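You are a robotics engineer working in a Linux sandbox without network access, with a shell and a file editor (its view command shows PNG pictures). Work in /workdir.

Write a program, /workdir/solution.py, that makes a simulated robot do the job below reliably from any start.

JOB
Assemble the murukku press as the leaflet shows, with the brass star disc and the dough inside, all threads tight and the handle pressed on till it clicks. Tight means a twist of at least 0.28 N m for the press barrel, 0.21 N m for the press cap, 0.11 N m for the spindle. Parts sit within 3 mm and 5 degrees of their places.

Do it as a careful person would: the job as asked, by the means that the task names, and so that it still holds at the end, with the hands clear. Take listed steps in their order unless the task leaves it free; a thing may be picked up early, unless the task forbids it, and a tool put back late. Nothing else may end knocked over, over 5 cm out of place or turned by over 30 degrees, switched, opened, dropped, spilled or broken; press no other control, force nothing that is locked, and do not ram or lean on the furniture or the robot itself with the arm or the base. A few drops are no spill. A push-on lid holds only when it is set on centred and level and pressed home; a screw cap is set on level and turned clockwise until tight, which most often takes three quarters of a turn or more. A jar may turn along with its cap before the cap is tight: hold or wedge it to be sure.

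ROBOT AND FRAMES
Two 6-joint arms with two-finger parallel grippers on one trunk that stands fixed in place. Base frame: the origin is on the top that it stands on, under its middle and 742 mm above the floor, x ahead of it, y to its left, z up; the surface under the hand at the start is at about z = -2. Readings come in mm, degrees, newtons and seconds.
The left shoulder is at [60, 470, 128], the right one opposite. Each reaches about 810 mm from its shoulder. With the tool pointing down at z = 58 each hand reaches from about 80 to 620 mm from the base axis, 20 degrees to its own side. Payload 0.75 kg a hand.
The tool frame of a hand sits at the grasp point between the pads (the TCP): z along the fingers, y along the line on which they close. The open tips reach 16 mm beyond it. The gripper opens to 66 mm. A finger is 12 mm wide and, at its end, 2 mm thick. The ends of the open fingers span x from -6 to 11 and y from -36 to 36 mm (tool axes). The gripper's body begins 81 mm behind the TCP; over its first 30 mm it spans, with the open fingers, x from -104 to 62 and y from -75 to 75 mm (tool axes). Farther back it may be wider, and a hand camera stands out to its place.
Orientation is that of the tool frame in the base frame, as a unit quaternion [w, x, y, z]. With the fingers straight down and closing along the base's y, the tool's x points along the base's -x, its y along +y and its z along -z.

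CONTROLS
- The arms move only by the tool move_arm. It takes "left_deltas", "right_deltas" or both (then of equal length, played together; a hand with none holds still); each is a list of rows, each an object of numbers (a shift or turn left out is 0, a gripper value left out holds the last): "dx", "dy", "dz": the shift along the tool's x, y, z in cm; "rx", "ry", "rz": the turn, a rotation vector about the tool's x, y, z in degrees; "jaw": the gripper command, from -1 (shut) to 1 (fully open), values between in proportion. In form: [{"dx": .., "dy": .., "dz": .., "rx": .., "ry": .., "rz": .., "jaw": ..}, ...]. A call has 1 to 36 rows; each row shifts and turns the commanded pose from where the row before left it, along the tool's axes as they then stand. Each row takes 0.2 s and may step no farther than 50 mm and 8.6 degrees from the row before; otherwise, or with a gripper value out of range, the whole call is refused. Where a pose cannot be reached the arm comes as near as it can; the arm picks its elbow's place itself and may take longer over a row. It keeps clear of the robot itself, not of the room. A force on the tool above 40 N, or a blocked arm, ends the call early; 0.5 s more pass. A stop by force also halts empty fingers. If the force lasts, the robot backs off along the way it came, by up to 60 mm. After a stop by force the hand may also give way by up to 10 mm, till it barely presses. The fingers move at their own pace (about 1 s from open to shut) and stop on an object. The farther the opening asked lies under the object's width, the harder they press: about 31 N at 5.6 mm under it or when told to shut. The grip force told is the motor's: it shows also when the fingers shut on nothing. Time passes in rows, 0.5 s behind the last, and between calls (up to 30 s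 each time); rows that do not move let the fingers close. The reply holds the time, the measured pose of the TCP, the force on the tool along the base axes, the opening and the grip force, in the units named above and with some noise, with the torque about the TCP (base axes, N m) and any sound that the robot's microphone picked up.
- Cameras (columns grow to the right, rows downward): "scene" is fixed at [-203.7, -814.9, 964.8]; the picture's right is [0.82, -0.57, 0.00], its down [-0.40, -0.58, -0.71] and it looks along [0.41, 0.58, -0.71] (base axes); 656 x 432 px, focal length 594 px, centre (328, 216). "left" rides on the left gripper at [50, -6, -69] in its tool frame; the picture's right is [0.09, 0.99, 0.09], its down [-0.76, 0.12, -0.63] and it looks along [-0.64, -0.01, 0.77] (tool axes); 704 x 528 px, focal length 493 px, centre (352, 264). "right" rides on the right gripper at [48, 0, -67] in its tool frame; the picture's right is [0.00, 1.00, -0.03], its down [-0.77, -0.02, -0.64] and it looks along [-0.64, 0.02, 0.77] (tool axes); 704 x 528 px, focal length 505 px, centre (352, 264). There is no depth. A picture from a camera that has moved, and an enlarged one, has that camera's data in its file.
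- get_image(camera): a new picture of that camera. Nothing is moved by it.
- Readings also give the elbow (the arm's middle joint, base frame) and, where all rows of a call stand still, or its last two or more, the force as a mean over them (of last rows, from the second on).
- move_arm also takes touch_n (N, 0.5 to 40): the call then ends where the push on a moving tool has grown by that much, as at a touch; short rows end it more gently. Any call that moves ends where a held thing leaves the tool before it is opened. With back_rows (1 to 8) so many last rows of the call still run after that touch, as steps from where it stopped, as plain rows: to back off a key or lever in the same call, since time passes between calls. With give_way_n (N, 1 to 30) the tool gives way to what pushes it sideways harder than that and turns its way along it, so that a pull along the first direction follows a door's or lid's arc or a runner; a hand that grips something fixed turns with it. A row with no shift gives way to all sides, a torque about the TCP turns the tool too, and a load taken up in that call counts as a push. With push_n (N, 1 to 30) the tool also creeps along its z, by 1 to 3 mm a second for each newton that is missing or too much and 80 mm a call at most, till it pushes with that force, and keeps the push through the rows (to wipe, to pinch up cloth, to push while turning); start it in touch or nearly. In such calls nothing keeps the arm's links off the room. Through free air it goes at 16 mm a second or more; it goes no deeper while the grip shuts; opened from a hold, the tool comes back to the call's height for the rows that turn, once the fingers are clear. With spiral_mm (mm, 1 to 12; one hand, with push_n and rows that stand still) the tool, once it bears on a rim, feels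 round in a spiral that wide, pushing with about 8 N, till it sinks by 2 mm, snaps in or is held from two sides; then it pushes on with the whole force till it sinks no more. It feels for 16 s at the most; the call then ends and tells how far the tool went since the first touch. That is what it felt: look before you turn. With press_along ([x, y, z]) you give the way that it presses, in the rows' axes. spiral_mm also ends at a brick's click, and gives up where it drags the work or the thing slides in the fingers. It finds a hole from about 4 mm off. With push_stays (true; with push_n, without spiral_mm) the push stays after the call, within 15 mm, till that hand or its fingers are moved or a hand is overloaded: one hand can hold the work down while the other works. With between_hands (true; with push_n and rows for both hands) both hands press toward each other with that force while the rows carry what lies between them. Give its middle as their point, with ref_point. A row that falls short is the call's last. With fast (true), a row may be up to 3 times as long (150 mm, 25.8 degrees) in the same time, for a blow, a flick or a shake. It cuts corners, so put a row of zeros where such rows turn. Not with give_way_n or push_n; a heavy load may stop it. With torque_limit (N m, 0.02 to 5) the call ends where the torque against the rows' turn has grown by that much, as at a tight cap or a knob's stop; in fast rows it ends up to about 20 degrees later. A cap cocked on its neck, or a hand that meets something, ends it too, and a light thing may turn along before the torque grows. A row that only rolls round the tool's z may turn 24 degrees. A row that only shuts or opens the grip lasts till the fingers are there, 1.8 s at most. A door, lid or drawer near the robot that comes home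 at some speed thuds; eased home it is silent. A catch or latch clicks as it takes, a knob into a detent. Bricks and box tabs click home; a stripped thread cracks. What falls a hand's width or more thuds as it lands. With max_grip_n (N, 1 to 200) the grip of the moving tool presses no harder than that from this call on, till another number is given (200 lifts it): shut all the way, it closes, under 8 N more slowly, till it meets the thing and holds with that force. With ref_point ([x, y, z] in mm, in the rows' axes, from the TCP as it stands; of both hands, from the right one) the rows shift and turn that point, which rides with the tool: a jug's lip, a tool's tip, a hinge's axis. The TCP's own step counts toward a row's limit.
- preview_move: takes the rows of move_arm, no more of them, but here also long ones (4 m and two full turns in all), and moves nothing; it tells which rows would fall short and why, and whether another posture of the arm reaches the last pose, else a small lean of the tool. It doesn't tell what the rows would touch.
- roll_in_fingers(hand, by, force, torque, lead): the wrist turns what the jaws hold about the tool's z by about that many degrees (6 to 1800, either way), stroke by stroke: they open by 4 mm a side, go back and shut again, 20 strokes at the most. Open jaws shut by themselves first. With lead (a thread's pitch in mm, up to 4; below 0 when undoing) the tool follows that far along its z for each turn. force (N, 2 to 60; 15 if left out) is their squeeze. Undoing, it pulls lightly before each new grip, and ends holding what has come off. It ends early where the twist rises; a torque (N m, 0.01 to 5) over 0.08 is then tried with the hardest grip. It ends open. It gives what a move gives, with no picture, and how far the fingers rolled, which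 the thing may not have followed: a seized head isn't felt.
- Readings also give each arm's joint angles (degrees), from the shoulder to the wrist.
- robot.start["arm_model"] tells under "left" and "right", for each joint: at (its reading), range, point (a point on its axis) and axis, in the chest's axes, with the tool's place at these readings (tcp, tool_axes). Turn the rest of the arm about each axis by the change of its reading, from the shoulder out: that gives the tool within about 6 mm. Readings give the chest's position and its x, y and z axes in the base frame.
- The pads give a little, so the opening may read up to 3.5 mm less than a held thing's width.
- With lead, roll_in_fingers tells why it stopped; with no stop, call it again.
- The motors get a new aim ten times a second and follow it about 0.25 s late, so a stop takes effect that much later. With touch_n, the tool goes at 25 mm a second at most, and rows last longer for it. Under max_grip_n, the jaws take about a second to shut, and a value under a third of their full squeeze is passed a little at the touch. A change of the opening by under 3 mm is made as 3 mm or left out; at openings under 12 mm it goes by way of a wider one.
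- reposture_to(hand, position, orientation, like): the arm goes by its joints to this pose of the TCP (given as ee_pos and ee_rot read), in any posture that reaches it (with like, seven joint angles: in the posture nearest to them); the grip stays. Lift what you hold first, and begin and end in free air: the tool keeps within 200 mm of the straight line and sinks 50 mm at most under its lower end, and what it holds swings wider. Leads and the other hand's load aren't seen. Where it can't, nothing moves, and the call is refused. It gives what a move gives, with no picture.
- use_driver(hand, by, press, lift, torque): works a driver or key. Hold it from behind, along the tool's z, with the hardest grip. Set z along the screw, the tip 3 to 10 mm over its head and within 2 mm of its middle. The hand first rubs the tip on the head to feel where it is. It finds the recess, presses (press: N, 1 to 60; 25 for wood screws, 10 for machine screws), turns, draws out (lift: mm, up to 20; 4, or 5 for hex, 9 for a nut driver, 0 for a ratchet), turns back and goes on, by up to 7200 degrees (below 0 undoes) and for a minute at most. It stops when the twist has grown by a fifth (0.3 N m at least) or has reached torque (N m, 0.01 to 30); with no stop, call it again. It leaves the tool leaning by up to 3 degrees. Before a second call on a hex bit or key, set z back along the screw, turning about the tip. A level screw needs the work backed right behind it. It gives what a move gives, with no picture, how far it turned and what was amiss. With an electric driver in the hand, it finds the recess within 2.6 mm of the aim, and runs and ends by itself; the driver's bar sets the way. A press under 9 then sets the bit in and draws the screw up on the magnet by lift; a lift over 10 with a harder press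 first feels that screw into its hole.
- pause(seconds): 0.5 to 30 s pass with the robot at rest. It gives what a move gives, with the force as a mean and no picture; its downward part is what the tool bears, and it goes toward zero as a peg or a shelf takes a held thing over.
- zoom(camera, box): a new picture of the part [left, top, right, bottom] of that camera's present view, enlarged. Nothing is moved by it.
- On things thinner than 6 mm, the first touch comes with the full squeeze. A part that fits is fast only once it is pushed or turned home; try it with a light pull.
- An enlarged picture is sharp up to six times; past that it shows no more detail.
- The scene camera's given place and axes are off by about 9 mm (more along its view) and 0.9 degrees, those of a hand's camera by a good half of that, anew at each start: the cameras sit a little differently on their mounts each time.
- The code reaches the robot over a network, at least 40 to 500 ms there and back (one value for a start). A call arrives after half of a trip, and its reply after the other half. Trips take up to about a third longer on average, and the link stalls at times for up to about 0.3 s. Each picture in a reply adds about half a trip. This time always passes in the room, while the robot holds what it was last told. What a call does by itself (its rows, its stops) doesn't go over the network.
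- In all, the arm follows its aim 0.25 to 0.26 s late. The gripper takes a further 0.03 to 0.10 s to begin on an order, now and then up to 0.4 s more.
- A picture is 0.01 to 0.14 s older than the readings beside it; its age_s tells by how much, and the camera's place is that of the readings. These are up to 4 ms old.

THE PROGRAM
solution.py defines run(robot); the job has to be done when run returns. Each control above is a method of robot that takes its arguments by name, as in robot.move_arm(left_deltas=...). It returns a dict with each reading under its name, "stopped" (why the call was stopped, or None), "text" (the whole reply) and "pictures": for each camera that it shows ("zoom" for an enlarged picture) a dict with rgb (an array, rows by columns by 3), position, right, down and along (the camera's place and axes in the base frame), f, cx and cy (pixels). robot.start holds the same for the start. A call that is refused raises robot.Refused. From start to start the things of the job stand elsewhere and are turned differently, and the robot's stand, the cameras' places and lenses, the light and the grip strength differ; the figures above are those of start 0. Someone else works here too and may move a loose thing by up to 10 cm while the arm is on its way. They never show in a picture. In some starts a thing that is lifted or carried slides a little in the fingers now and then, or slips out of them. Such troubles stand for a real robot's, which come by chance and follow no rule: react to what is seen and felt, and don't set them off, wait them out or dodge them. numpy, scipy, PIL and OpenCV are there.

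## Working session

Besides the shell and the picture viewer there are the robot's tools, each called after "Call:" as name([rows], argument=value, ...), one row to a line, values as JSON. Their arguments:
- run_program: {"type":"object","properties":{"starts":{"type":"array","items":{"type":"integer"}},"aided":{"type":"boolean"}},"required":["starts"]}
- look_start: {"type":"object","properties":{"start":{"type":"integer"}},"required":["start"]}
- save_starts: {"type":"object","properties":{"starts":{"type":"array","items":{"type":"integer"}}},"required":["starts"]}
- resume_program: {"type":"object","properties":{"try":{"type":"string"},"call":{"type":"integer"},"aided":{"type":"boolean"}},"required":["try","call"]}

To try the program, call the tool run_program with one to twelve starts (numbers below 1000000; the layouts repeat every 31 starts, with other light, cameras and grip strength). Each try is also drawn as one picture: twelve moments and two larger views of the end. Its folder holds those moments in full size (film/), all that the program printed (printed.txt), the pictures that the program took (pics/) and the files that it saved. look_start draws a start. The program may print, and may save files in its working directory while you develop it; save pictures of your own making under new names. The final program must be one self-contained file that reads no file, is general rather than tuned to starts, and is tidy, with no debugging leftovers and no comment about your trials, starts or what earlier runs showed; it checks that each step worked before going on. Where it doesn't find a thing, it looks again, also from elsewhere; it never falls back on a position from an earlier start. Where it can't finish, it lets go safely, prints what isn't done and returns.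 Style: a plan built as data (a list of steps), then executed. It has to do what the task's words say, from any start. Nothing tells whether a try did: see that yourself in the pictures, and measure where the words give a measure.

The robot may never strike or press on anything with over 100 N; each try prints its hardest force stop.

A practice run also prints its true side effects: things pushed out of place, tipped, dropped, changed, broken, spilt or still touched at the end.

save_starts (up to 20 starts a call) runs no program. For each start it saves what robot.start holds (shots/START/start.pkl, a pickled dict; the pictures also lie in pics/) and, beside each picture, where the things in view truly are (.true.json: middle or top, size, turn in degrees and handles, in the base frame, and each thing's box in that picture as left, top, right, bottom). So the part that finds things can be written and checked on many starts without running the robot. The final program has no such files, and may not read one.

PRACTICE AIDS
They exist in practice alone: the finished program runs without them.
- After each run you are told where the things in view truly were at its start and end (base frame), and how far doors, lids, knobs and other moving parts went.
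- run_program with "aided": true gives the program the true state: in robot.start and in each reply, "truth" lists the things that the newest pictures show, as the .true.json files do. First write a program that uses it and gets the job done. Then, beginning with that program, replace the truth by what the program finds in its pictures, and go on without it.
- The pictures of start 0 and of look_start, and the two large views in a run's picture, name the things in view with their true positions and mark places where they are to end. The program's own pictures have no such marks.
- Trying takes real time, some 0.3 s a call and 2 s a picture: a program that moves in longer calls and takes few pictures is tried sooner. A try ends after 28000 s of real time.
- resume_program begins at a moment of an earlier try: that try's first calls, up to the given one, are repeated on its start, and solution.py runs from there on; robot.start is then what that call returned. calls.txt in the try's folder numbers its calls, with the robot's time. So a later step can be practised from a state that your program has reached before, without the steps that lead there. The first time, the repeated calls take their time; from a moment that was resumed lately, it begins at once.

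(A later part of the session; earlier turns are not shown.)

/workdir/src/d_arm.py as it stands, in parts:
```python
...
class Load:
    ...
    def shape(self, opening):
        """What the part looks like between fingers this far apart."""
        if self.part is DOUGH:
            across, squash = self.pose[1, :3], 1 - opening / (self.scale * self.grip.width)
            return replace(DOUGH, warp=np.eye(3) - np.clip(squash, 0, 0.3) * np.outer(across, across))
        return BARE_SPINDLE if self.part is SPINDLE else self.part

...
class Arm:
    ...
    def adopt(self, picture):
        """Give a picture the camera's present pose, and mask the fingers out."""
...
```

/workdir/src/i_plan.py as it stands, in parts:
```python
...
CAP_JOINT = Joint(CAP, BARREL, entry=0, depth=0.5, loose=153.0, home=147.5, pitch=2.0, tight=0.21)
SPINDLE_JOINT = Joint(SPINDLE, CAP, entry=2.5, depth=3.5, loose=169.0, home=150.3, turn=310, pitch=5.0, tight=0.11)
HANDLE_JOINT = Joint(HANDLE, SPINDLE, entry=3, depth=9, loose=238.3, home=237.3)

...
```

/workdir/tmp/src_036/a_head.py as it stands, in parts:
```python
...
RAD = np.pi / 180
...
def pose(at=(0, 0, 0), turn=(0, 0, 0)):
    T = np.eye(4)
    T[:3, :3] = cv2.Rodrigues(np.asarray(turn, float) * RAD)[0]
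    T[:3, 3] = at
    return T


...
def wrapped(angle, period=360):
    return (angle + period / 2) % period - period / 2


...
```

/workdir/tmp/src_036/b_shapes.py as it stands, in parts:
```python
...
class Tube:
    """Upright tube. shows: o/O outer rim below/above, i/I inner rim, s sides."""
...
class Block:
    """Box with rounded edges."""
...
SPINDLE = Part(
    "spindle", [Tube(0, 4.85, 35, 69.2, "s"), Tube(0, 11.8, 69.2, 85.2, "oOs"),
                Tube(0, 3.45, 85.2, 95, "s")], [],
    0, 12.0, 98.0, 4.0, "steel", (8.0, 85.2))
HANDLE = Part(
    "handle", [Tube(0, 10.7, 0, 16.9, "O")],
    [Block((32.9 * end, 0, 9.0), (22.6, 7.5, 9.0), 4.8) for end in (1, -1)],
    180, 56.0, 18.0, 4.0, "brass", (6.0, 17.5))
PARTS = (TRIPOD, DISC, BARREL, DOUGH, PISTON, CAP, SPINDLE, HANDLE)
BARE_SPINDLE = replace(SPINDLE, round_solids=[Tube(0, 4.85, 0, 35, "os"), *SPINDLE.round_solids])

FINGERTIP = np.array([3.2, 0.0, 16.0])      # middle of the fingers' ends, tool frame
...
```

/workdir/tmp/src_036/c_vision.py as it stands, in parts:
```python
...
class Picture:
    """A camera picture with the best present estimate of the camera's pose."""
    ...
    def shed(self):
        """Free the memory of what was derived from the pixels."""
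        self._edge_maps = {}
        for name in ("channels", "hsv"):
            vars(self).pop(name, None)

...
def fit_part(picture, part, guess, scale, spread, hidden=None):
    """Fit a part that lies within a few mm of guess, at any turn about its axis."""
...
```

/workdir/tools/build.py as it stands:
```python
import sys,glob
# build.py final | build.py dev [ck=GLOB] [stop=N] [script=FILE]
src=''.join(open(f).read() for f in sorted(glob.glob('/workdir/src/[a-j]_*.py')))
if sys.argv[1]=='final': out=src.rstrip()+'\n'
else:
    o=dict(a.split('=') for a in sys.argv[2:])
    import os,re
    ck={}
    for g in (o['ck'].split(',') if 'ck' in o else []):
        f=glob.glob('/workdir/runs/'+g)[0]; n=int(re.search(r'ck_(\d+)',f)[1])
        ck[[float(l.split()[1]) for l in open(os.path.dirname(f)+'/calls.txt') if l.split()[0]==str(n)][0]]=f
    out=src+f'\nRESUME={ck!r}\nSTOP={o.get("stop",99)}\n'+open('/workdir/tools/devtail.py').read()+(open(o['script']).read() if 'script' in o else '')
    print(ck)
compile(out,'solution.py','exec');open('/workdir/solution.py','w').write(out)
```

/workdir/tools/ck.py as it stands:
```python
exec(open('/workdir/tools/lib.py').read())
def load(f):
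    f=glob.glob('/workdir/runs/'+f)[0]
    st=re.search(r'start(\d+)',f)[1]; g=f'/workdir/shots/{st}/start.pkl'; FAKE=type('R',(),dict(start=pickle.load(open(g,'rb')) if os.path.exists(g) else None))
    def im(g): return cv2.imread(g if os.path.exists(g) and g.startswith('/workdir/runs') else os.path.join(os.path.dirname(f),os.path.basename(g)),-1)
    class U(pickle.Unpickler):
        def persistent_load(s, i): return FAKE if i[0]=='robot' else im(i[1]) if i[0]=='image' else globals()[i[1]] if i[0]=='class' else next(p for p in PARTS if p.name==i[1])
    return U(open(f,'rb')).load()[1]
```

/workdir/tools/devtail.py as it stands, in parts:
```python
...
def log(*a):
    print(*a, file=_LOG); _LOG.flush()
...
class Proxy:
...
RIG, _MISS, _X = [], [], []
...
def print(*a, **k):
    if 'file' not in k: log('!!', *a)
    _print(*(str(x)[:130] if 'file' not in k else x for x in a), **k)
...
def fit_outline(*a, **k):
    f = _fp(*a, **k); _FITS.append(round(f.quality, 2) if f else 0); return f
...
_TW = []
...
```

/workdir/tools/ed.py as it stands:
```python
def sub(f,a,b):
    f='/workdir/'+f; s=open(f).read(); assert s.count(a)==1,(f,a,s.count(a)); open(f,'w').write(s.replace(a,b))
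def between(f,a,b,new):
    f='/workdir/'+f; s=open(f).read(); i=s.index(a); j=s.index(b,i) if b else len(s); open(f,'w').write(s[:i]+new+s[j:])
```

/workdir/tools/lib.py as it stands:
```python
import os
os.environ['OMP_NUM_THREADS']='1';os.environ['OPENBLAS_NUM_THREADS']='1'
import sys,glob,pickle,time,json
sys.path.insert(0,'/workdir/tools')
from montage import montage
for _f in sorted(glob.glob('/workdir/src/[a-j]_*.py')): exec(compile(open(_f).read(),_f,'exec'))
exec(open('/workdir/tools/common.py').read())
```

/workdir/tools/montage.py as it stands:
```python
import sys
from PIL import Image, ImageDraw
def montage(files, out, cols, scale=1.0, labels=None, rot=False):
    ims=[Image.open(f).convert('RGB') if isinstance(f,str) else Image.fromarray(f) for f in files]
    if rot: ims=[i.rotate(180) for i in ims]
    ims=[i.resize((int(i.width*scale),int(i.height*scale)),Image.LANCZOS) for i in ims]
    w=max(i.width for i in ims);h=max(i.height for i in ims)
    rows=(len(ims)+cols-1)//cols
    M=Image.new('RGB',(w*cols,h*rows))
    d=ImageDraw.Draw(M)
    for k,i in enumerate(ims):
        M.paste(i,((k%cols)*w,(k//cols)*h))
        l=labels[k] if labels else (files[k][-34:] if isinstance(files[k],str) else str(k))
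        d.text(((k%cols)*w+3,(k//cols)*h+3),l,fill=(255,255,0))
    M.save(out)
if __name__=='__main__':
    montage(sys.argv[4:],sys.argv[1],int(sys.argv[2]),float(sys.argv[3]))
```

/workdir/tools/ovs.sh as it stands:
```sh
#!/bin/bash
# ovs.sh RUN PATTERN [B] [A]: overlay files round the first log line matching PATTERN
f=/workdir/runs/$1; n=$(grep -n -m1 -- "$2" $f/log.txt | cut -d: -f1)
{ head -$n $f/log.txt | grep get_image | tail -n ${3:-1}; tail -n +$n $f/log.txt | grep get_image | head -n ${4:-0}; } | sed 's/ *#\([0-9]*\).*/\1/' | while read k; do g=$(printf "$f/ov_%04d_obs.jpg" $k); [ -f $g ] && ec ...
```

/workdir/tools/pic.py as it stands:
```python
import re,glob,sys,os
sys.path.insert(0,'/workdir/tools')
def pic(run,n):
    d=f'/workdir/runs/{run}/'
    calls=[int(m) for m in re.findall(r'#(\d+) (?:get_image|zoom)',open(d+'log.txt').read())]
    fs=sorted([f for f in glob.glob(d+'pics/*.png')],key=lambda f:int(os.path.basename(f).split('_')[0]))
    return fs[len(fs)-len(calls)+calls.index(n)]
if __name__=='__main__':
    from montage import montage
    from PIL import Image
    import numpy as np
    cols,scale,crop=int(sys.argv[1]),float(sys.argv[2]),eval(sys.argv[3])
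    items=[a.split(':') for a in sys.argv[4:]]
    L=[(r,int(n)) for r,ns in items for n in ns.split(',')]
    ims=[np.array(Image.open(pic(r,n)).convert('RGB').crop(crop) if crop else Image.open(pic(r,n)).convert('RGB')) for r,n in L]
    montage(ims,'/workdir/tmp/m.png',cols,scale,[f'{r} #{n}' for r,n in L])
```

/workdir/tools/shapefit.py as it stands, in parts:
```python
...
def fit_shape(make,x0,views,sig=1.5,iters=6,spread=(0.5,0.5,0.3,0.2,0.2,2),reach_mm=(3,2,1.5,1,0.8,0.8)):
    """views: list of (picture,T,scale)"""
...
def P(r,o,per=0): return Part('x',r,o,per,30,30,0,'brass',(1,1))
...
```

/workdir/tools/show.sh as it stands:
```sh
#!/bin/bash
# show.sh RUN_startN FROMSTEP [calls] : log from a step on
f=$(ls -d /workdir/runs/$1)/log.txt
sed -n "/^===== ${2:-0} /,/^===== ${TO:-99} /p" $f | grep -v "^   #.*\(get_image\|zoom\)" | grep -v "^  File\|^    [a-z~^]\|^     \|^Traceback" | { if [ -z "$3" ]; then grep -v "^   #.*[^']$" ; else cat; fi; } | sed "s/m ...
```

View /workdir/tmp/m.png

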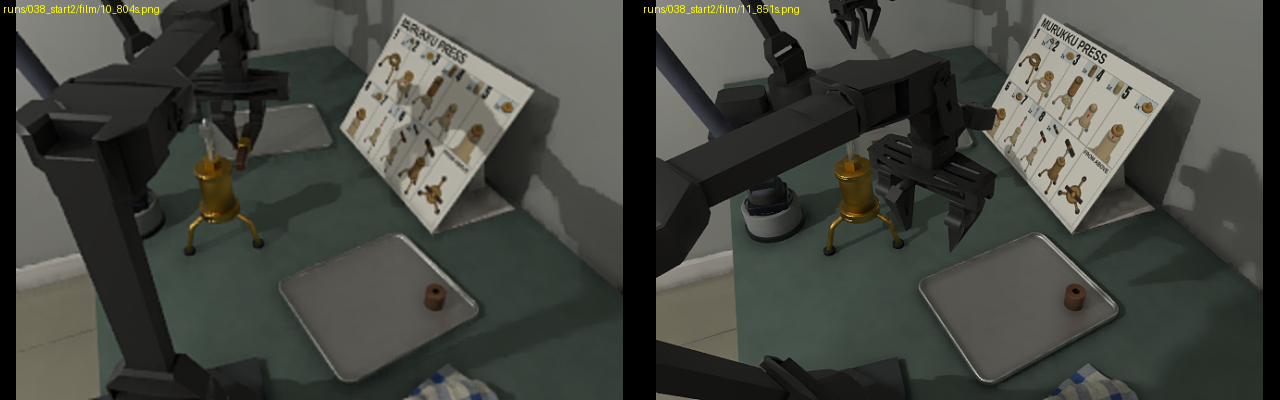

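```bash
cd /workdir && for r in 036_start0 037_start4 038_start2 039_start20; do grep -m1 -B2 "LOAD handle" runs/$r/log.txt | cut -c1-130 | sed 's/ F.*\] o/ o/'; done; cat > tmp/hh.py <<'E'
exec(open('tools/ck.py').read())
exec(open('tools/shapefit.py').read().split("if __name__")[0].split('\n',1)[1])
from pic import pic
from PIL import Image
V=[]
for r in '036_start0 037_start4 038_start2 039_start20'.split():
    rig=load(r+'/ck*s11*'); a=rig.right; L=open(f'runs/{r}/log.txt').read()
    ms=list(re.finditer(r' o([\d.]+) g[^\n]*\n(?:  settled[^\n]*\n)? *#(\d+) get_image[^\n]*\n  LOAD handle foot \[([^\]]*)\] lean \[([^\]]*)\] moved \[([^\]]*)\]',L))
    f=lambda s:np.array(s.split(),float)
    prior=f(ms[0][3])-f(ms[0][5])
    for m in ms[:3]:
        fn=pic(r,int(m[2])); d=json.load(open(fn[:-3]+'json')); p=copy(rig.overview[1]); p.shed(); vars(p).pop('noise',None); p.rgb=np.array(Image.open(fn).convert('RGB'))
        a.opening=float(m[1]); a.adopt(p); p.camera=a.camera_mount
        V.append((p,pose([prior[0],0,prior[2]],(0,180,0)),rig.world.scale,r,a.opening/rig.world.scale))
pickle.dump([(dict(rgb=p.rgb,f=p.f,centre=p.centre,camera=p.camera,blocked=p.blocked),*v) for p,*v in V],open('tmp/hh.pkl','wb'))
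def test(part):
    for p,T,s,r,o in V:
        F=T
        for k in range(4): f=fit_outline(p,part.outline,F,s,(2,.6,2,2,2,5),[12,8,5,4]if k==0 else [4]*3); F=f.pose
        print(r,'%.1f'%o,(F-T)[:3,3],F[:2,2]/RAD,'%.2f'%f.quality)
test(HANDLE)
mk=lambda r,h,f,c,z,a,b,d,g:P([Tube(0,r,0,h,'O',f)],[Block((e*c,0,z),(a,b,d),g) for e in(1,-1)])
x=fit_shape(mk,[11,18,1.5,32.9,9,22.6,7.5,9,4.8],V,spread=(0.5,0.5,0.4,1,0.5,2),reach_mm=(2,1.5,1,.8,.6))
test(mk(*x))
E
python tmp/hh.py
```

```text
   #493 t834 move_a {'right_deltas': 7} p[212.8, -113.1, 290.1] o19.2 g31.3  
   #494 get_image {'camera': 'right'} 
  LOAD handle foot [ 3.99  0.1  18.06] lean [-0.16 -0.48] moved [ 0.56  0.01 -0.67] q 0.57 0.94 3 vs truth (array([-3.16, -2.26,  
   #524 t1011 move_a {'right_deltas': 7} p[191.4, -99.2, 301.7] o22.4 g32.8  
   #525 get_image {'camera': 'right'} 
  LOAD handle foot [ 4.09 -0.06 19.35] lean [-0.54  0.33] moved [ 0.84  0.46 -0.69] q 0.96 0.96 3 vs truth (array([-1.14,  0.31,  
   #455 t807 move_a {'right_deltas': 11} p[208.1, -119.2, 304.7] o20.6 g30.2  
   #456 get_image {'camera': 'right'} 
  LOAD handle foot [ 5.05 -0.06 18.43] lean [-0.5  -0.41] moved [ 1.34  0.31 -0.73] q 0.98 1.0 3 vs truth (array([2.87, 2.14, 5.03
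   #558 t883 move_a {'right_deltas': 9} p[195.5, -90.9, 303.3] o22.8 g33.1  
   #559 get_image {'camera': 'right'} 
  LOAD handle foot [ 3.99  0.04 18.63] lean [-0.92 -0.32] moved [ 0.85 -0.08 -0.64] q 0.98 0.98 3 vs truth (array([-0.48, -3.71,  
036_start0 20.8 [ 0.3   0.46 -0.31] [-0.1  -2.51] 0.94
036_start0 20.8 [-0.35  0.44  0.58] [ 0.57 -2.93] 0.62
036_start0 20.8 [-0.45  0.34  0.72] [ 0.6  -2.83] 0.63
037_start4 21.0 [ 1.5   0.47 -1.49] [-0.96 -1.37] 0.96
037_start4 21.0 [ 1.81  0.38 -1.84] [-1.31 -0.75] 0.91
037_start4 21.0 [ 1.3   0.8  -1.35] [-1.17 -2.99] 0.98
038_start2 20.9 [ 1.5   0.37 -0.87] [-0.64 -2.32] 0.96
038_start2 20.9 [ 1.85  0.37 -1.07] [-1.3  -2.36] 0.87
038_start2 20.9 [ 2.02  0.34 -1.29] [-1.19 -2.03] 0.92
039_start20 21.3 [ 0.97  0.08 -0.74] [-1.06 -0.49] 0.96
039_start20 21.3 [ 1.21  0.52 -0.95] [-1.05 -2.43] 0.96
039_start20 21.3 [ 1.71  0.29 -1.46] [-0.88 -1.33] 0.93
[10.77 17.53  1.7  33.12  8.65 22.74  7.74  8.65  4.28] +- [0.29 0.62 1.29 0.22 1.09 0.37 0.08 1.09 0.96] q 0.86 n 12 med 0.049 mm
036_start0 20.8 [ 0.11 -0.01 -0.36] [-0.08  0.07] 0.45
036_start0 20.8 [-0.12  0.06 -0.05] [ 0.12 -0.53] 0.51
036_start0 20.8 [ 0.27  0.19 -0.55] [-0.34 -0.68] 0.55
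037_start4 21.0 [-0.08  0.09  0.16] [-0.04 -0.34] 0.98
037_start4 21.0 [ 0.17  0.08 -0.14] [-0.39 -0.06] 0.98
037_start4 21.0 [ 0.16  0.11 -0.13] [-0.35 -0.22] 0.98
038_start2 20.9 [ 0.01 -0.2   0.25] [0.42 0.2 ] 1.00
038_start2 20.9 [ 0.51 -0.17 -0.18] [-0.12  0.34] 1.00
038_start2 20.9 [ 0.53 -0.17 -0.2 ] [-0.14  0.33] 0.98
039_start20 21.3 [-0.54 -0.06  0.39] [-0.01  0.22] 1.00
039_start20 21.3 [-0.14 -0.02  0.08] [-0.57  0.12] 1.00
039_start20 21.3 [-0.12 -0.   -0.01] [-0.35  0.05] 1.00
```

```bash
cd /workdir && python - <<'E'
exec(open('tools/ed.py').read())
sub('src/b_shapes.py','[Block((32.9 * end, 0, 9.0), (22.6, 7.5, 9.0), 4.8) for end in (1, -1)]','[Block((33.1 * end, 0, 8.65), (22.7, 7.7, 8.65), 4.3) for end in (1, -1)]')
sub('src/b_shapes.py','''BARE_SPINDLE = replace(SPINDLE, round_solids=[Tube(0, 4.85, 0, 35, "os"), *SPINDLE.round_solids])
''','''AS_HELD = {     # what shows of these parts from close by, in the fingers
    SPINDLE: replace(SPINDLE, round_solids=[Tube(0, 4.85, 0, 35, "os"), *SPINDLE.round_solids]),
    HANDLE: replace(HANDLE, round_solids=[Tube(0, 10.8, 0, 17.5, "oO", 1.7)]),
}
''')
sub('src/d_arm.py','return BARE_SPINDLE if self.part is SPINDLE else self.part','return AS_HELD.get(self.part, self.part)')
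sub('src/i_plan.py','loose=169.0','loose=171.0')
sub('src/i_plan.py','loose=238.3, home=237.3)','loose=238.5, home=237.4, lean=8.0)')
open('tools/devtail.py','a').write('''_note = Proxy.note
_Y = {}
def _n(s, o):
    _note(s, o); T = {t['name']: t for t in o.get('truth') or []}
    for a, b, k in (('press tripod', 'press barrel', 4), ('press barrel', 'press cap', 8), ('press cap', 'spindle', 10)):
        if a in T and b in T and RIG:
            y = T[b]['yaw'] - T[a]['yaw']
            if getattr(RIG[0], 'done', 0) > k and b in _Y and abs(wrapped(y - _Y[b])) > 1.5: log('  TURNED', b, wrapped(y - _Y[b]), 'at', s.n, 'twists', _TW[-2:])
            elif getattr(RIG[0], 'done', 0) > k and b in _Y: continue
            _Y[b] = y
Proxy.note = _n
''')
E
cat > tmp/hh2.py <<'E'
exec(open('tools/lib.py').read())
for d,T,s,r,o in pickle.load(open('tmp/hh.pkl','rb')):
    p=Picture.__new__(Picture); vars(p).update(d,_edge_maps={})
    for sh in ((0,0,0),(2,0,2)):
        f=fit_part(p,AS_HELD[HANDLE],pose(sh)@T,s,(2,.6,2,2,2,5)); print(r,f and ((f.pose-T)[:3,3],f.pose[:2,2]/RAD,'%.2f'%f.quality),end=' ')
    print()
E
python tmp/hh2.py | sed 's/array//g'
```

```text
036_start0 None 036_start0 None 
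036_start0 None 036_start0 None 
036_start0 None 036_start0 None 
037_start4 None 037_start4 None 
037_start4 None 037_start4 None 
037_start4 None 037_start4 None 
038_start2 None 038_start2 None 
038_start2 None 038_start2 None 
038_start2 None 038_start2 None 
039_start20 None 039_start20 None 
039_start20 None 039_start20 None 
039_start20 None 039_start20 None 
```

```bash
cd /workdir && python - <<'E'
exec(open('tools/ed.py').read())
sub('src/b_shapes.py','round_solids=[Tube(0, 10.8, 0, 17.5, "oO", 1.7)]),','round_solids=[Tube(0, 10.8, 0, 17.5, "O", 1.7)], period=0),')
E
python tmp/hh2.py | sed 's/array//g'
```

```text
036_start0 (([-0.07,  0.01, -0.18]), ([0.22, 0.18]), '1.00') 036_start0 (([-0.09,  0.02, -0.12]), ([0.24, 0.15]), '1.00') 
036_start0 (([ 0.08,  0.1 , -0.34]), ([0.  , 0.04]), '1.00') 036_start0 (([ 0.05,  0.11, -0.28]), ([0.04, 0.02]), '1.00') 
036_start0 (([ 0.1 ,  0.11, -0.35]), ([-0.09,  0.03]), '1.00') 036_start0 (([ 0.08,  0.11, -0.31]), ([-0.08,  0.02]), '1.00') 
037_start4 (([ 0.1 ,  0.05, -0.1 ]), ([-0.12, -0.07]), '0.98') 037_start4 (([ 0.07,  0.04, -0.06]), ([-0.1 , -0.07]), '0.98') 
037_start4 (([ 0.26,  0.06, -0.27]), ([-0.38,  0.06]), '0.98') 037_start4 (([ 0.24,  0.05, -0.23]), ([-0.37,  0.06]), '0.98') 
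037_start4 (([ 0.27,  0.06, -0.3 ]), ([-0.37,  0.06]), '1.00') 037_start4 (([ 0.24,  0.05, -0.25]), ([-0.35,  0.07]), '1.00') 
038_start2 (([ 0.27, -0.12,  0.02]), ([ 0.11, -0.15]), '1.00') 038_start2 (([ 0.25, -0.12,  0.04]), ([ 0.13, -0.16]), '0.98') 
038_start2 (([ 0.64, -0.09, -0.31]), ([-0.22, -0.05]), '1.00') 038_start2 (([ 0.66, -0.09, -0.31]), ([-0.3 , -0.04]), '1.00') 
038_start2 (([ 0.68, -0.09, -0.36]), ([-0.26, -0.01]), '0.98') 038_start2 (([ 0.7 , -0.08, -0.34]), ([-0.33, -0.05]), '1.00') 
039_start20 (([-0.29, -0.01,  0.14]), ([-0.23, -0.01]), '1.00') 039_start20 (([-0.26, -0.02,  0.15]), ([-0.29,  0.02]), '1.00') 
039_start20 (([-0.01,  0.01, -0.07]), ([-0.61, -0.03]), '1.00') 039_start20 (([ 0.01,  0.01, -0.06]), ([-0.67, -0.03]), '1.00') 
039_start20 (([ 0.07,  0.01, -0.21]), ([-0.46, -0.01]), '1.00') 039_start20 (([ 0.1 ,  0.01, -0.21]), ([-0.52, -0.01]), '1.00') 
```

```bash
cd /workdir && python tools/build.py dev
```

```text
{}
```

Call:
run_program(starts=[5,7,11,13,17], aided=true)

```text
start 5: the program ran to its end; ended at 952 s after 562 calls; force stops 0; side effects: none; picture: runs/040_start5/film.png
truly, at the start (base frame, mm): press tripod middle [287.0, -35.0, 35.0], turned 105.0 degrees; star disc middle [210.0, 192.0, 9.0], turned 79.0 degrees; dough roll middle [310.0, 312.0, 29.0], turned -138.0 degrees; press barrel middle [341.0, 196.0, 43.0], turned -174.0 degrees; press cap middle [379.0, -209.0, 13.0], turned -63.0 degrees; spindle middle [386.0, -292.0, 50.0], turned 133.0 degrees; wooden handle middle [263.0, -344.0, 8.0], turned -149.0 degrees; disc tray middle [275.0, 244.0, 1.0], turned -88.0 degrees; noodle disc middle [205.0, 296.0, 9.0], turned -88.0 degrees; murukku press leaflet middle [552.0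, 43.0, 127.0], turned -89.0 degrees; spindle tray middle [309.0, -276.0, 12.0], turned -76.0 degrees
truly, at the end (base frame, mm): press tripod middle [145.0, -98.0, 35.0], turned 142.0 degrees; dough roll middle [158.0, -84.0, 96.0], turned 157.0 degrees; press barrel middle [156.0, -83.0, 111.0], turned -97.0 degrees; press cap middle [156.0, -83.0, 162.0], turned -13.0 degrees; spindle middle [156.0, -83.0, 201.0], turned -123.0 degrees; wooden handle middle [156.0, -83.0, 249.0], turned -100.0 degrees; noodle disc middle [205.0, 296.0, 9.0], turned -88.0 degrees; disc tray middle [275.0, 244.0, 1.0], turned -88.0 degrees; spindle tray middle [309.0, -276.0, 12.0], turned -76.0 degrees; napkin middle [304.0, -591.0, 18.0], its own corners [[304.0, -573.0, -5.0], [298.0, -692.0, 3.0], [335.0, -706.0, -5.0], [375.0, -472.0, -5.0]], 30% lying open; murukku press leaflet middle [552.0, 43.0, 127.0], turned -89.0 degrees
stand the tripod within reach: the tripod has been moved
set the handle on the spindle: the handle does not sit right
ok 562 calls; real 1034 s

start 7: the program ran to its end; ended at 240 s after 101 calls; force stops 0; side effects: none; picture: runs/040_start7/film.png
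truly, at the start (base frame, mm): press tripod middle [364.0, -21.0, 34.0], turned 149.0 degrees; star disc middle [314.0, 204.0, 9.0], turned -108.0 degrees; dough roll middle [444.0, 280.0, 29.0], turned 92.0 degrees; piston middle [151.0, -238.0, 11.0], turned -106.0 degrees; press barrel middle [440.0, 154.0, 43.0], turned -60.0 degrees; press cap middle [318.0, -232.0, 13.0], turned 121.0 degrees; spindle middle [347.0, -316.0, 49.0], turned -111.0 degrees; wooden handle middle [220.0, -323.0, 8.0], turned -20.0 degrees; disc tray middle [386.0, 236.0, 1.0], turned -103.0 degrees; noodle disc middle [332.0, 300.0, 9.0], turned -103.0 degrees; murukku press leaflet middle [596.0, -116.0, 127.0], turned -98.0 degrees; spindle tray middle [261.0, -275.0, 12.0], turned -79.0 degrees
truly, at the end (base frame, mm): press tripod middle [131.0, -86.0, 34.0], turned 126.0 degrees; star disc middle [290.0, 157.0, 6.0], turned -116.0 degrees; dough roll middle [454.0, 274.0, 29.0], turned 92.0 degrees; piston middle [151.0, -238.0, 11.0], turned -106.0 degrees; press barrel middle [450.0, 148.0, 43.0], turned -61.0 degrees; press cap middle [318.0, -232.0, 13.0], turned 121.0 degrees; wooden handle middle [220.0, -323.0, 8.0], turned -20.0 degrees; spindle tray middle [261.0, -275.0, 12.0], turned -79.0 degrees; noodle disc middle [342.0, 295.0, 9.0], turned -103.0 degrees; disc tray middle [396.0, 231.0, 1.0], turned -103.0 degrees; napkin middle [229.0, -608.0, 18.0], its own corners [[233.0, -590.0, -5.0], [204.0, -705.0, 3.0], [238.0, -727.0, -5.0], [322.0, -504.0, -5.0]], 30% lying open; murukku press leaflet middle [596.0, -116.0, 127.0], turned -98.0 degrees
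lay the star disc into the ring: stopped in row 8 (left hand): the held thing left the tool; the commanded pose is now the measure
lay the star disc into the ring: the fingers have missed the star disc
lay the star disc into the ring: the fingers have missed the star disc
lay the star disc into the ring: the fingers have missed the star disc
Not done: lay the star disc into the ring

start 11: the program ran to its end; ended at 377 s after 177 calls; force stops 3, the hardest at 40 N; side effects: none; picture: runs/040_start11/film.png
truly, at the start (base frame, mm): press tripod middle [350.0, -57.0, 35.0], turned 19.0 degrees; star disc middle [300.0, 204.0, 6.0], turned -98.0 degrees; dough roll middle [421.0, 277.0, 28.0], turned -72.0 degrees; piston middle [271.0, -246.0, 11.0], turned 24.0 degrees; press barrel middle [431.0, 201.0, 43.0], turned -139.0 degrees; press cap middle [404.0, -296.0, 12.0], turned -122.0 degrees; spindle middle [402.0, -374.0, 51.0], turned 129.0 degrees; wooden handle middle [274.0, -373.0, 7.0], turned -24.0 degrees; disc tray middle [376.0, 244.0, -1.0], turned -101.0 degrees; noodle disc middle [319.0, 305.0, 6.0], turned -101.0 degrees; spindle tray middle [323.0, -319.0, 12.0], turned -102.0 degrees; murukku press leaflet middle [620.0, 16.0, 126.0], turned -98.0 degrees
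truly, at the end (base frame, mm): press tripod middle [132.0, -66.0, 35.0], turned 31.0 degrees; dough roll middle [421.0, 277.0, 28.0], turned -72.0 degrees; piston middle [271.0, -246.0, 11.0], turned 24.0 degrees; press barrel middle [145.0, -84.0, 120.0], turned -160.0 degrees; press cap middle [404.0, -296.0, 12.0], turned -122.0 degrees; spindle middle [402.0, -374.0, 51.0], turned 129.0 degrees; wooden handle middle [274.0, -373.0, 7.0], turned -24.0 degrees; noodle disc middle [319.0, 305.0, 6.0], turned -101.0 degrees; spindle tray middle [323.0, -319.0, 12.0], turned -102.0 degrees; disc tray middle [376.0, 244.0, -1.0], turned -101.0 degrees; napkin middle [239.0, -606.0, 16.0], its own corners [[243.0, -587.0, -6.0], [214.0, -703.0, 2.0], [247.0, -724.0, -6.0], [333.0, -502.0, -6.0]], 30% lying open
set the barrel into the ring: the barrel does not sit right
set the barrel into the ring: stopped in row 2 (right hand): the force on the tool passed its limit at 40 N (the readings are from
set the barrel into the ring: stopped in row 2 (right hand): the force on the tool passed its limit at 40 N (the readings are from
set the barrel into the ring: stopped in row 2 (right hand): the force on the tool passed its limit at 40 N (the readings are from
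Not done: set the barrel into the ring

start 13: the program ran to its end; ended at 412 s after 125 calls; force stops 0; side effects: none; picture: runs/040_start13/film.png
truly, at the start (base frame, mm): press tripod middle [275.0, -9.0, 33.0], turned 40.0 degrees; star disc middle [166.0, 196.0, 9.0], turned -47.0 degrees; dough roll middle [239.0, 350.0, 28.0], turned -180.0 degrees; piston middle [270.0, -245.0, 11.0], turned 151.0 degrees; press barrel middle [292.0, 246.0, 41.0], turned 127.0 degrees; press cap middle [384.0, -234.0, 12.0], turned 89.0 degrees; spindle middle [425.0, -329.0, 47.0], turned 2.0 degrees; wooden handle middle [311.0, -331.0, 8.0], turned -143.0 degrees; disc tray middle [213.0, 270.0, 1.0], turned -72.0 degrees; murukku press leaflet middle [518.0, 121.0, 127.0], turned -80.0 degrees; spindle tray middle [345.0, -284.0, 12.0], turned -83.0 degrees; noodle disc middle [130.0, 299.0, 9.0], turned -72.0 degrees
truly, at the end (base frame, mm): press tripod middle [275.0, -9.0, 33.0], turned 40.0 degrees; star disc middle [166.0, 196.0, 9.0], turned -47.0 degrees; dough roll middle [239.0, 350.0, 28.0], turned -180.0 degrees; piston middle [270.0, -245.0, 11.0], turned 151.0 degrees; press barrel middle [292.0, 246.0, 41.0], turned 127.0 degrees; press cap middle [384.0, -234.0, 12.0], turned 89.0 degrees; spindle middle [425.0, -329.0, 47.0], turned 2.0 degrees; wooden handle middle [311.0, -331.0, 8.0], turned -143.0 degrees; disc tray middle [213.0, 270.0, 1.0], turned -72.0 degrees; noodle disc middle [130.0, 299.0, 9.0], turned -72.0 degrees; spindle tray middle [345.0, -284.0, 12.0], turned -83.0 degrees; napkin middle [382.0, -538.0, 18.0], its own corners [[379.0, -520.0, -5.0], [393.0, -638.0, 3.0], [432.0, -646.0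, -5.0], [432.0, -408.0, -5.0]], 30% lying open; murukku press leaflet middle [518.0, 121.0, 127.0], turned -80.0 degrees
find the parts: not to be seen: star disc
find the parts: not to be seen: star disc
find the parts: not to be seen: star disc
find the parts: not to be seen: star disc
Not done: find the parts

start 17: the program ran to its end; ended at 1043 s after 528 calls; force stops 0; side effects: none; picture: runs/040_start17/film.png
truly, at the start (base frame, mm): press tripod middle [216.0, -23.0, 33.0], turned 43.0 degrees; star disc middle [172.0, 233.0, 6.0], turned -88.0 degrees; dough roll middle [296.0, 330.0, 27.0], turned -138.0 degrees; piston middle [202.0, -261.0, 10.0], turned 134.0 degrees; press barrel middle [317.0, 225.0, 41.0], turned -109.0 degrees; press cap middle [377.0, -212.0, 11.0], turned -105.0 degrees; spindle middle [395.0, -330.0, 48.0], turned -157.0 degrees; wooden handle middle [247.0, -360.0, 6.0], turned 49.0 degrees; disc tray middle [246.0, 275.0, -1.0], turned -90.0 degrees; murukku press leaflet middle [539.0, -3.0, 125.0], turned -86.0 degrees; noodle disc middle [175.0, 322.0, 6.0], turned -90.0 degrees; spindle tray middle [305.0, -295.0, 11.0], turned -75.0 degrees
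truly, at the end (base frame, mm): press tripod middle [146.0, -60.0, 33.0], turned 6.0 degrees; dough roll middle [149.0, -79.0, 94.0], turned 178.0 degrees; press barrel middle [147.0, -79.0, 110.0], turned -111.0 degrees; press cap middle [147.0, -79.0, 161.0], turned 47.0 degrees; spindle middle [147.0, -79.0, 200.0], turned -26.0 degrees; wooden handle middle [147.0, -79.0, 248.0], turned 76.0 degrees; noodle disc middle [175.0, 322.0, 6.0], turned -90.0 degrees; disc tray middle [246.0, 275.0, -1.0], turned -90.0 degrees; spindle tray middle [305.0, -295.0, 11.0], turned -75.0 degrees; napkin middle [334.0, -606.0, 16.0], its own corners [[333.0, -588.0, -7.0], [335.0, -707.0, 1.0], [373.0, -719.0, -7.0], [397.0, -482.0, -7.0]], 30% lying open
set the handle on the spindle: the handle does not sit right
ok 528 calls; real 1148 s
```

```bash
cd /workdir; echo 7; W=150 tools/show.sh 040_start7 2 | grep -v "checkpoint\|settled" | head -24; echo 11; W=150 tools/show.sh 040_start11 2 | grep -v "checkpoint\|settled" | grep -v "LOAD star" | head -40; for s in 5 17; do echo $s; W=150 tools/show.sh 040_start$s 0 | grep "STROKE True\|TURNED\|INSPECT handle\|MISSED\|LANDED"; done
```

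```text
7
===== 2 lay the star disc into the ring
 seen tripod:0.91/1.0 | cost 108.9 s 1.031 table -5.3 new [] .5s
 seen star disc:1.00/1.0 | cost 110.2 s 1.031 table -5.0 new [] .3s
!! lay the star disc into the ring: stopped in row 8 (left hand): the held thing left the tool; the commanded pose is now the measured one
 seen | cost 110.2 s 1.031 table -5.0 new [] .9s
 MISSED star disc 63
 seen star disc:0.86/1.0 | cost 123.7 s 1.031 table -5.0 new ['star disc'] 1.0s
 seen star disc:0.99/1.0 | cost 126.1 s 1.030 table -5.0 new [] .3s
!! lay the star disc into the ring: the fingers have missed the star disc
 seen star disc:0.98/1.0 | cost 147.5 s 1.031 table -5.2 new [] .4s
 MOVED star disc [283.0, 160.0, 6.0] [286.0, 156.0, 6.0] 12
 MOVED press barrel [442.0, 152.0, 43.0] [445.0, 150.0, 43.0] 0
 MOVED disc tray [388.0, 235.0, 1.0] [390.0, 232.0, 1.0] 0
 MOVED noodle disc [333.0, 298.0, 9.0] [335.0, 295.0, 9.0] 0
!! lay the star disc into the ring: the fingers have missed the star disc
 seen star disc:0.99/1.0 | cost 161.7 s 1.031 table -5.1 new ['star disc'] .7s
 seen star disc:0.97/1.0 | cost 161.7 s 1.031 table -5.1 new [] .4s
!! lay the star disc into the ring: the fingers have missed the star disc
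!! Not done: lay the star disc into the ring
GIVE UP
 MOVED star disc [290.0, 151.0, 6.0] [291.0, 156.0, 6.0] 12
 MOVED dough roll [451.0, 273.0, 29.0] [454.0, 274.0, 29.0] 0
 MOVED noodle disc [338.0, 290.0, 9.0] [341.0, 294.0, 9.0] 0
11
===== 2 lay the star disc into the ring
 seen tripod:0.96/1.0 | cost 118.3 s 1.079 table -6.5 new [] .5s
 seen star disc:0.99/1.0 | cost 118.9 s 1.079 table -6.5 new [] .3s
 seen tripod:0.83/1.0 | cost 123.0 s 1.079 table -6.5 new [] 4.6s
 DIP 3.6 [0.41 -.51 -.71]
 MOVED star disc [144.0, -89.0, 80.0] [144.0, -87.0, 66.0] 0
 seen tripod:0.88/1.0 star disc:0.94/0.9 | cost 124.6 s 1.079 table -6.5 new [] .5s
 INSPECT star disc proud 1.59 tilt .5 [146.19 -85.44 65.5 ] moved [1.63 -.47] vs truth (([2.2 , 1.56, .5 ]), 0) tripod yaw 30.0
===== 3 set the barrel into the ring
 seen tripod:0.92/0.9 star disc:0.99/0.8 | cost 128.0 s 1.079 table -6.5 new [] .6s
 seen barrel:0.97/1.0 dough:0.89/0.7 | cost 130.3 s 1.079 table -6.6 new [] .3s
 LOAD barrel foot [25.16 -.02 80.21] lean [-19.13 .05] moved [-.59 -.38 -.06] q .99 .99 2 vs truth (([1.42, 2.55, .47]), 1)
 seen tripod:0.91/0.8 | cost 131.7 s 1.079 table -6.6 new [] .5s
 LOAD barrel foot [25.19 -.06 80.2 ] lean [-19.14 .08] moved [0.02 -.04 -.01] q .97 .97 2 vs truth (([2.04, 1.34, 1.17]), 2)
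 LOAD barrel foot [25.24 .19 80.34] lean [-19.13 -.1 ] moved [0.05 .25 .14] q .95 .95 2 vs truth (([1.54, 1.52, .35]), 0)
 DIP 6.7 [0.25 -.93 -4.4 ]
 LANDED [0.18 -1.32 .16] next [0. .]
 LOAD barrel foot [26.35 .5 80.02] lean [-20.02 -.33] moved [1.11 .31 -.33] q .96 .97 2 vs truth (([2.27, 1.36, .71]), 1)
 LOAD barrel foot [30. .34 79.13] lean [-22.71 -.19] moved [3.65 -.16 -.89] q .64 .96 2 vs truth (([1.6 , 1.47, 1.51]), 3)
 LOAD barrel foot [30. .34 79.13] lean [-22.71 -.19] moved [0. . .] q .47 .72 28 vs truth (([3.01, -3.49, 4.17]), 10)
 DIP 6.5 [-.64 .58 -5.9 ]
 MOVED press barrel [142.0, -81.0, 122.0] [142.0, -86.0, 120.0] 16
 seen barrel:0.93/1.0 | cost 139.0 s 1.079 table -6.6 new [] .8s
 INSPECT barrel proud 1.31 tilt 9.7 [142.48 -81.16 75.13] moved [-2.23 3.92] vs truth (([1.98, -2.16, 8.52]), 16) tripod yaw 31.0
!! set the barrel into the ring: the barrel does not sit right
 seen barrel:0.95/1.0 | cost 151.9 s 1.079 table -6.6 new [] 1.2s
 seen barrel:0.97/1.0 | cost 166.8 s 1.079 table -6.6 new [] 1.4s
 INSPECT barrel proud 1.20 tilt 14.0 [143.32 -74.27 75.02] moved [-1.39 10.81] vs truth (([2.46, 1.49, 7.75]), 16) tripod yaw 31.0
 seen barrel:0.98/0.8 | cost 168.2 s 1.079 table -6.6 new [] 9.4s
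 MISSED tripod 139
 seen tripod:0.86/0.7 | cost 170.0 s 1.079 table -6.7 new [] 1.6s
 seen tripod:0.82/0.7 barrel:0.99/1.0 | cost 171.0 s 1.079 table -6.7 new [] 1.4s
 MOVED press barrel [142.0, -86.0, 120.0] [147.0, -88.0, 120.0] 17
!! set the barrel into the ring: stopped in row 2 (right hand): the force on the tool passed its limit at 40 N (the readings are from after the stop);
 seen barrel:0.92/0.9 | cost 181.2 s 1.079 table -6.7 new [] 1.3s
 INSPECT barrel proud .13 tilt 12.3 [143.01 -75.29 73.88] moved [-.83 5.67] vs truth (([2.63, 2.38, 6.89]), 14) tripod yaw 31.0
 seen barrel:0.94/0.8 | cost 197.3 s 1.080 table -6.7 new [] 9.7s
 MISSED tripod 153
 seen tripod:0.87/1.0 barrel:0.92/0.9 | cost 205.6 s 1.080 table -6.7 new [] .6s
 seen tripod:0.81/0.8 barrel:0.95/1.0 | cost 210.3 s 1.080 table -6.6 new [] 1.5s
5
 MISSED tripod 38
 MISSED tripod 74
 STROKE True -155..-101 [157.98 -79.4 149.22] [-.06 -.69 -1.4 ] 57.0 .07 .57 m.59
 LANDED [0.49 -1.64 .68] next [0. .]
 LANDED [-.33 -.57 -.84] next [0.25 .5 ]
 TURNED press barrel -2.0 at 372 twists ['0.08']
 STROKE True -130..-76 [158.31 -80.06 183.29] [0.15 -1.36 -.21] 28.5 .08 .42 m.41
 STROKE True -163..-114 [158.25 -79.61 245.16] [5.13 -1.2 -8.87] 22.8 .36 m.15 .30 m.14 .41 m.08 .29 m.18
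 INSPECT handle proud -3.26 tilt .3 [157.94 -82.16 240.86] moved [-.18 -.13] vs truth (([1.98, 1.81, -.14]), 0) tripod yaw 142.0
 INSPECT handle proud -2.86 tilt .1 [157.99 -82.4 241.25] moved [-.13 -.37] vs truth (([2.01, 1.6 , .25]), 0) tripod yaw 142.0
 INSPECT handle proud -3.32 tilt .1 [158.26 -81.7 239.63] moved [0.23 .7 ] vs truth (([2.25, 1.29, .63]), 0) tripod yaw 142.0
17
 MISSED tripod 61
 STROKE True -155..-10 [151.11 -74.78 148.49] [-1.15 -1.33 -5.51] 57.4 .11 .04 .07 .22 .41 .58 m.62
 MISSED cap 242
 TURNED press barrel -2.0 at 339 twists ['m0.33', '0.46']
 STROKE True -129..-5 [150.21 -73.02 182.6 ] [0.14 -.1 -1.12] 28.4 .12 .06 .09 .32 .39 m.33 .46 m.42
 MISSED spindle 347
 MISSED spindle 349
 STROKE True -157..-102 [152.75 -74.65 242.23] [0.85 -1.42 -2.7 ] 24.1 .10 .47 m.24
 LANDED [-.63 1.24 -1.63] next [0. .]
 INSPECT handle proud -3.90 tilt 1.6 [151.18 -78.62 238.81] moved [-.11 .24] vs truth (([3.4 , .26, -1.2 ]), 0) tripod yaw 6.0
 INSPECT handle proud -3.00 tilt 1.1 [151.54 -78.17 239.7 ] moved [0.24 .69] vs truth (([3.63, .69, -.3 ]), 0) tripod yaw 6.0
 INSPECT handle proud -3.00 tilt 1.4 [151.25 -78.27 238.54] moved [-.49 .18] vs truth (([4.43, .61, -.47]), 0) tripod yaw 6.0
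```

```bash
cd /workdir && grep -oh "heard[^']*" runs/03[6-9]*/log.txt runs/040*/log.txt | sort | uniq -c; W=130 tools/show.sh 040_start11 3 c | sed -n '/DIP 6.7/,/DIP 6.5/p' | sed 's/ M\[[^]]*\]//'; python tools/montage.py tmp/m.png 3 0.66 $(tools/ovs.sh 040_start7 "fingers have missed" 2 1 | head -2) $(ls runs/040_start7/film/* | tail -1) $(ls runs/040_start13/pics/*left.png | sed -n '2p;5p;7p')
```

```text
      6 heard: snap
      1 heard: thud
 DIP 6.7 [0.25 -.93 -4.4 ]
 LANDED [0.18 -1.32 .16] next [0. .]
 #101 t233 mv 4} p[136.2, -84.0, 166.6] F[-1.4, 9.3, -11.5] o59.4 g32.2 
 #102 t234 mv 2} p[136.3, -85.3, 170.7] F[-3.2, 14.7, -11.7] o59.4 g32.1 
 #103 t235 mv 2} p[137.5, -86.9, 169.9] F[0.4, -7.4, 3.4] o59.4 g32.2 
 #104 t236 mv 2} p[137.3, -85.2, 167.0] F[2.1, -20.5, 1.0] o59.4 g32.7 
 #105 t237 mv 2} p[137.7, -83.9, 166.4] F[1.4, -6.9, -4.6] o59.4 g31.4 
 #106 t238 mv 2} p[136.2, -84.8, 169.4] F[-.8, 12.5, -12.7] o59.4 g31.0 
 #107 t239 mv 2} p[136.1, -86.4, 169.4] F[-4.1, 25.5, -11.3] o59.4 g31.2 
 #108 t240 mv 2} p[137.8, -85.7, 169.3] F[1.8, -15.1, 1.5] o59.4 g31.3 
 settled 7 calls, miss [0.41 -.81 3.99 .29 .1 .07]
 LOAD barrel foot [26.35 .5 80.02] lean [-20.02 -.33] moved [1.11 .31 -.33] q .96 .97 2 vs truth (([2.27, 1.36, .71]), 1)
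 #110 t242 mv 3} p[138.0, -86.6, 166.1] F[3.0, -25.2, 3.5] o59.4 g31.7 
 #111 t243 mv 2} p[137.8, -85.4, 166.0] F[4.9, -28.6, 2.5] o59.1 g30.8 
 #112 t244 mv 2} p[137.7, -84.9, 166.1] F[3.8, -26.8, .2] o59.1 g31.0 
 #113 t244 mv 2} p[138.0, -83.1, 166.1] F[2.5, -16.5, -4.9] o59.1 g30.8 
 #114 t246 mv 2} p[137.0, -82.5, 167.0] F[-.8, 8.3, -12.1] o59.1 g30.9 
 #115 t246 mv 2} p[136.9, -85.4, 169.9] F[-3.7, 20.5, -8.0] o59.1 g30.8 
 #116 t247 mv 2} p[137.3, -83.4, 166.7] F[0.4, -11.1, 6.1] o59.1 g31.4 
 #117 t248 mv 2} p[138.0, -85.8, 171.8] F[-3.8, 23.4, -11.1] o59.1 g31.1 
 #118 t249 mv 2} p[137.7, -85.2, 170.5] F[1.1, -5.1, .2] o59.1 g31.2 
 #119 t250 mv 2} p[137.3, -83.9, 167.0] F[1.6, -7.1, 3.9] o59.1 g30.3 
 #120 t251 mv 2} p[136.9, -84.2, 168.5] F[-5.3, 22.0, -11.3] o59.1 g30.6 
 #121 t252 mv 2} p[137.8, -84.2, 168.7] F[-4.1, 22.6, -12.0] o59.1 g31.4 
 settled 11 calls, miss [0.07 -.01 3.22 -.01 .14 -.43]
 LOAD barrel foot [30. .34 79.13] lean [-22.71 -.19] moved [3.65 -.16 -.89] q .64 .96 2 vs truth (([1.6 , 1.47, 1.51]), 3)
 #123 t254 mv 3} p[137.8, -83.0, 168.5] F[5.2, -27.3, .5] o59.1 g31.0 
 #124 t255 mv 2} p[137.8, -83.2, 169.3] F[1.0, -3.6, -8.4] o59.1 g31.4 
 #125 t256 mv 2} p[138.1, -83.7, 170.3] F[0.1, 3.5, -13.3] o59.1 g31.0 
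 settled 2 calls, miss [0.3 -.49 4.38 -.11 -. .29]
 LOAD barrel foot [30. .34 79.13] lean [-22.71 -.19] moved [0. . .] q .47 .72 28 vs truth (([3.01, -3.49, 4.17]), 10)
 #127 t258 mv 7} p[137.7, -84.3, 164.4] F[-.3, 3.0, .7] o59.1 g31.5 
 DIP 6.5 [-.64 .58 -5.9 ]
```

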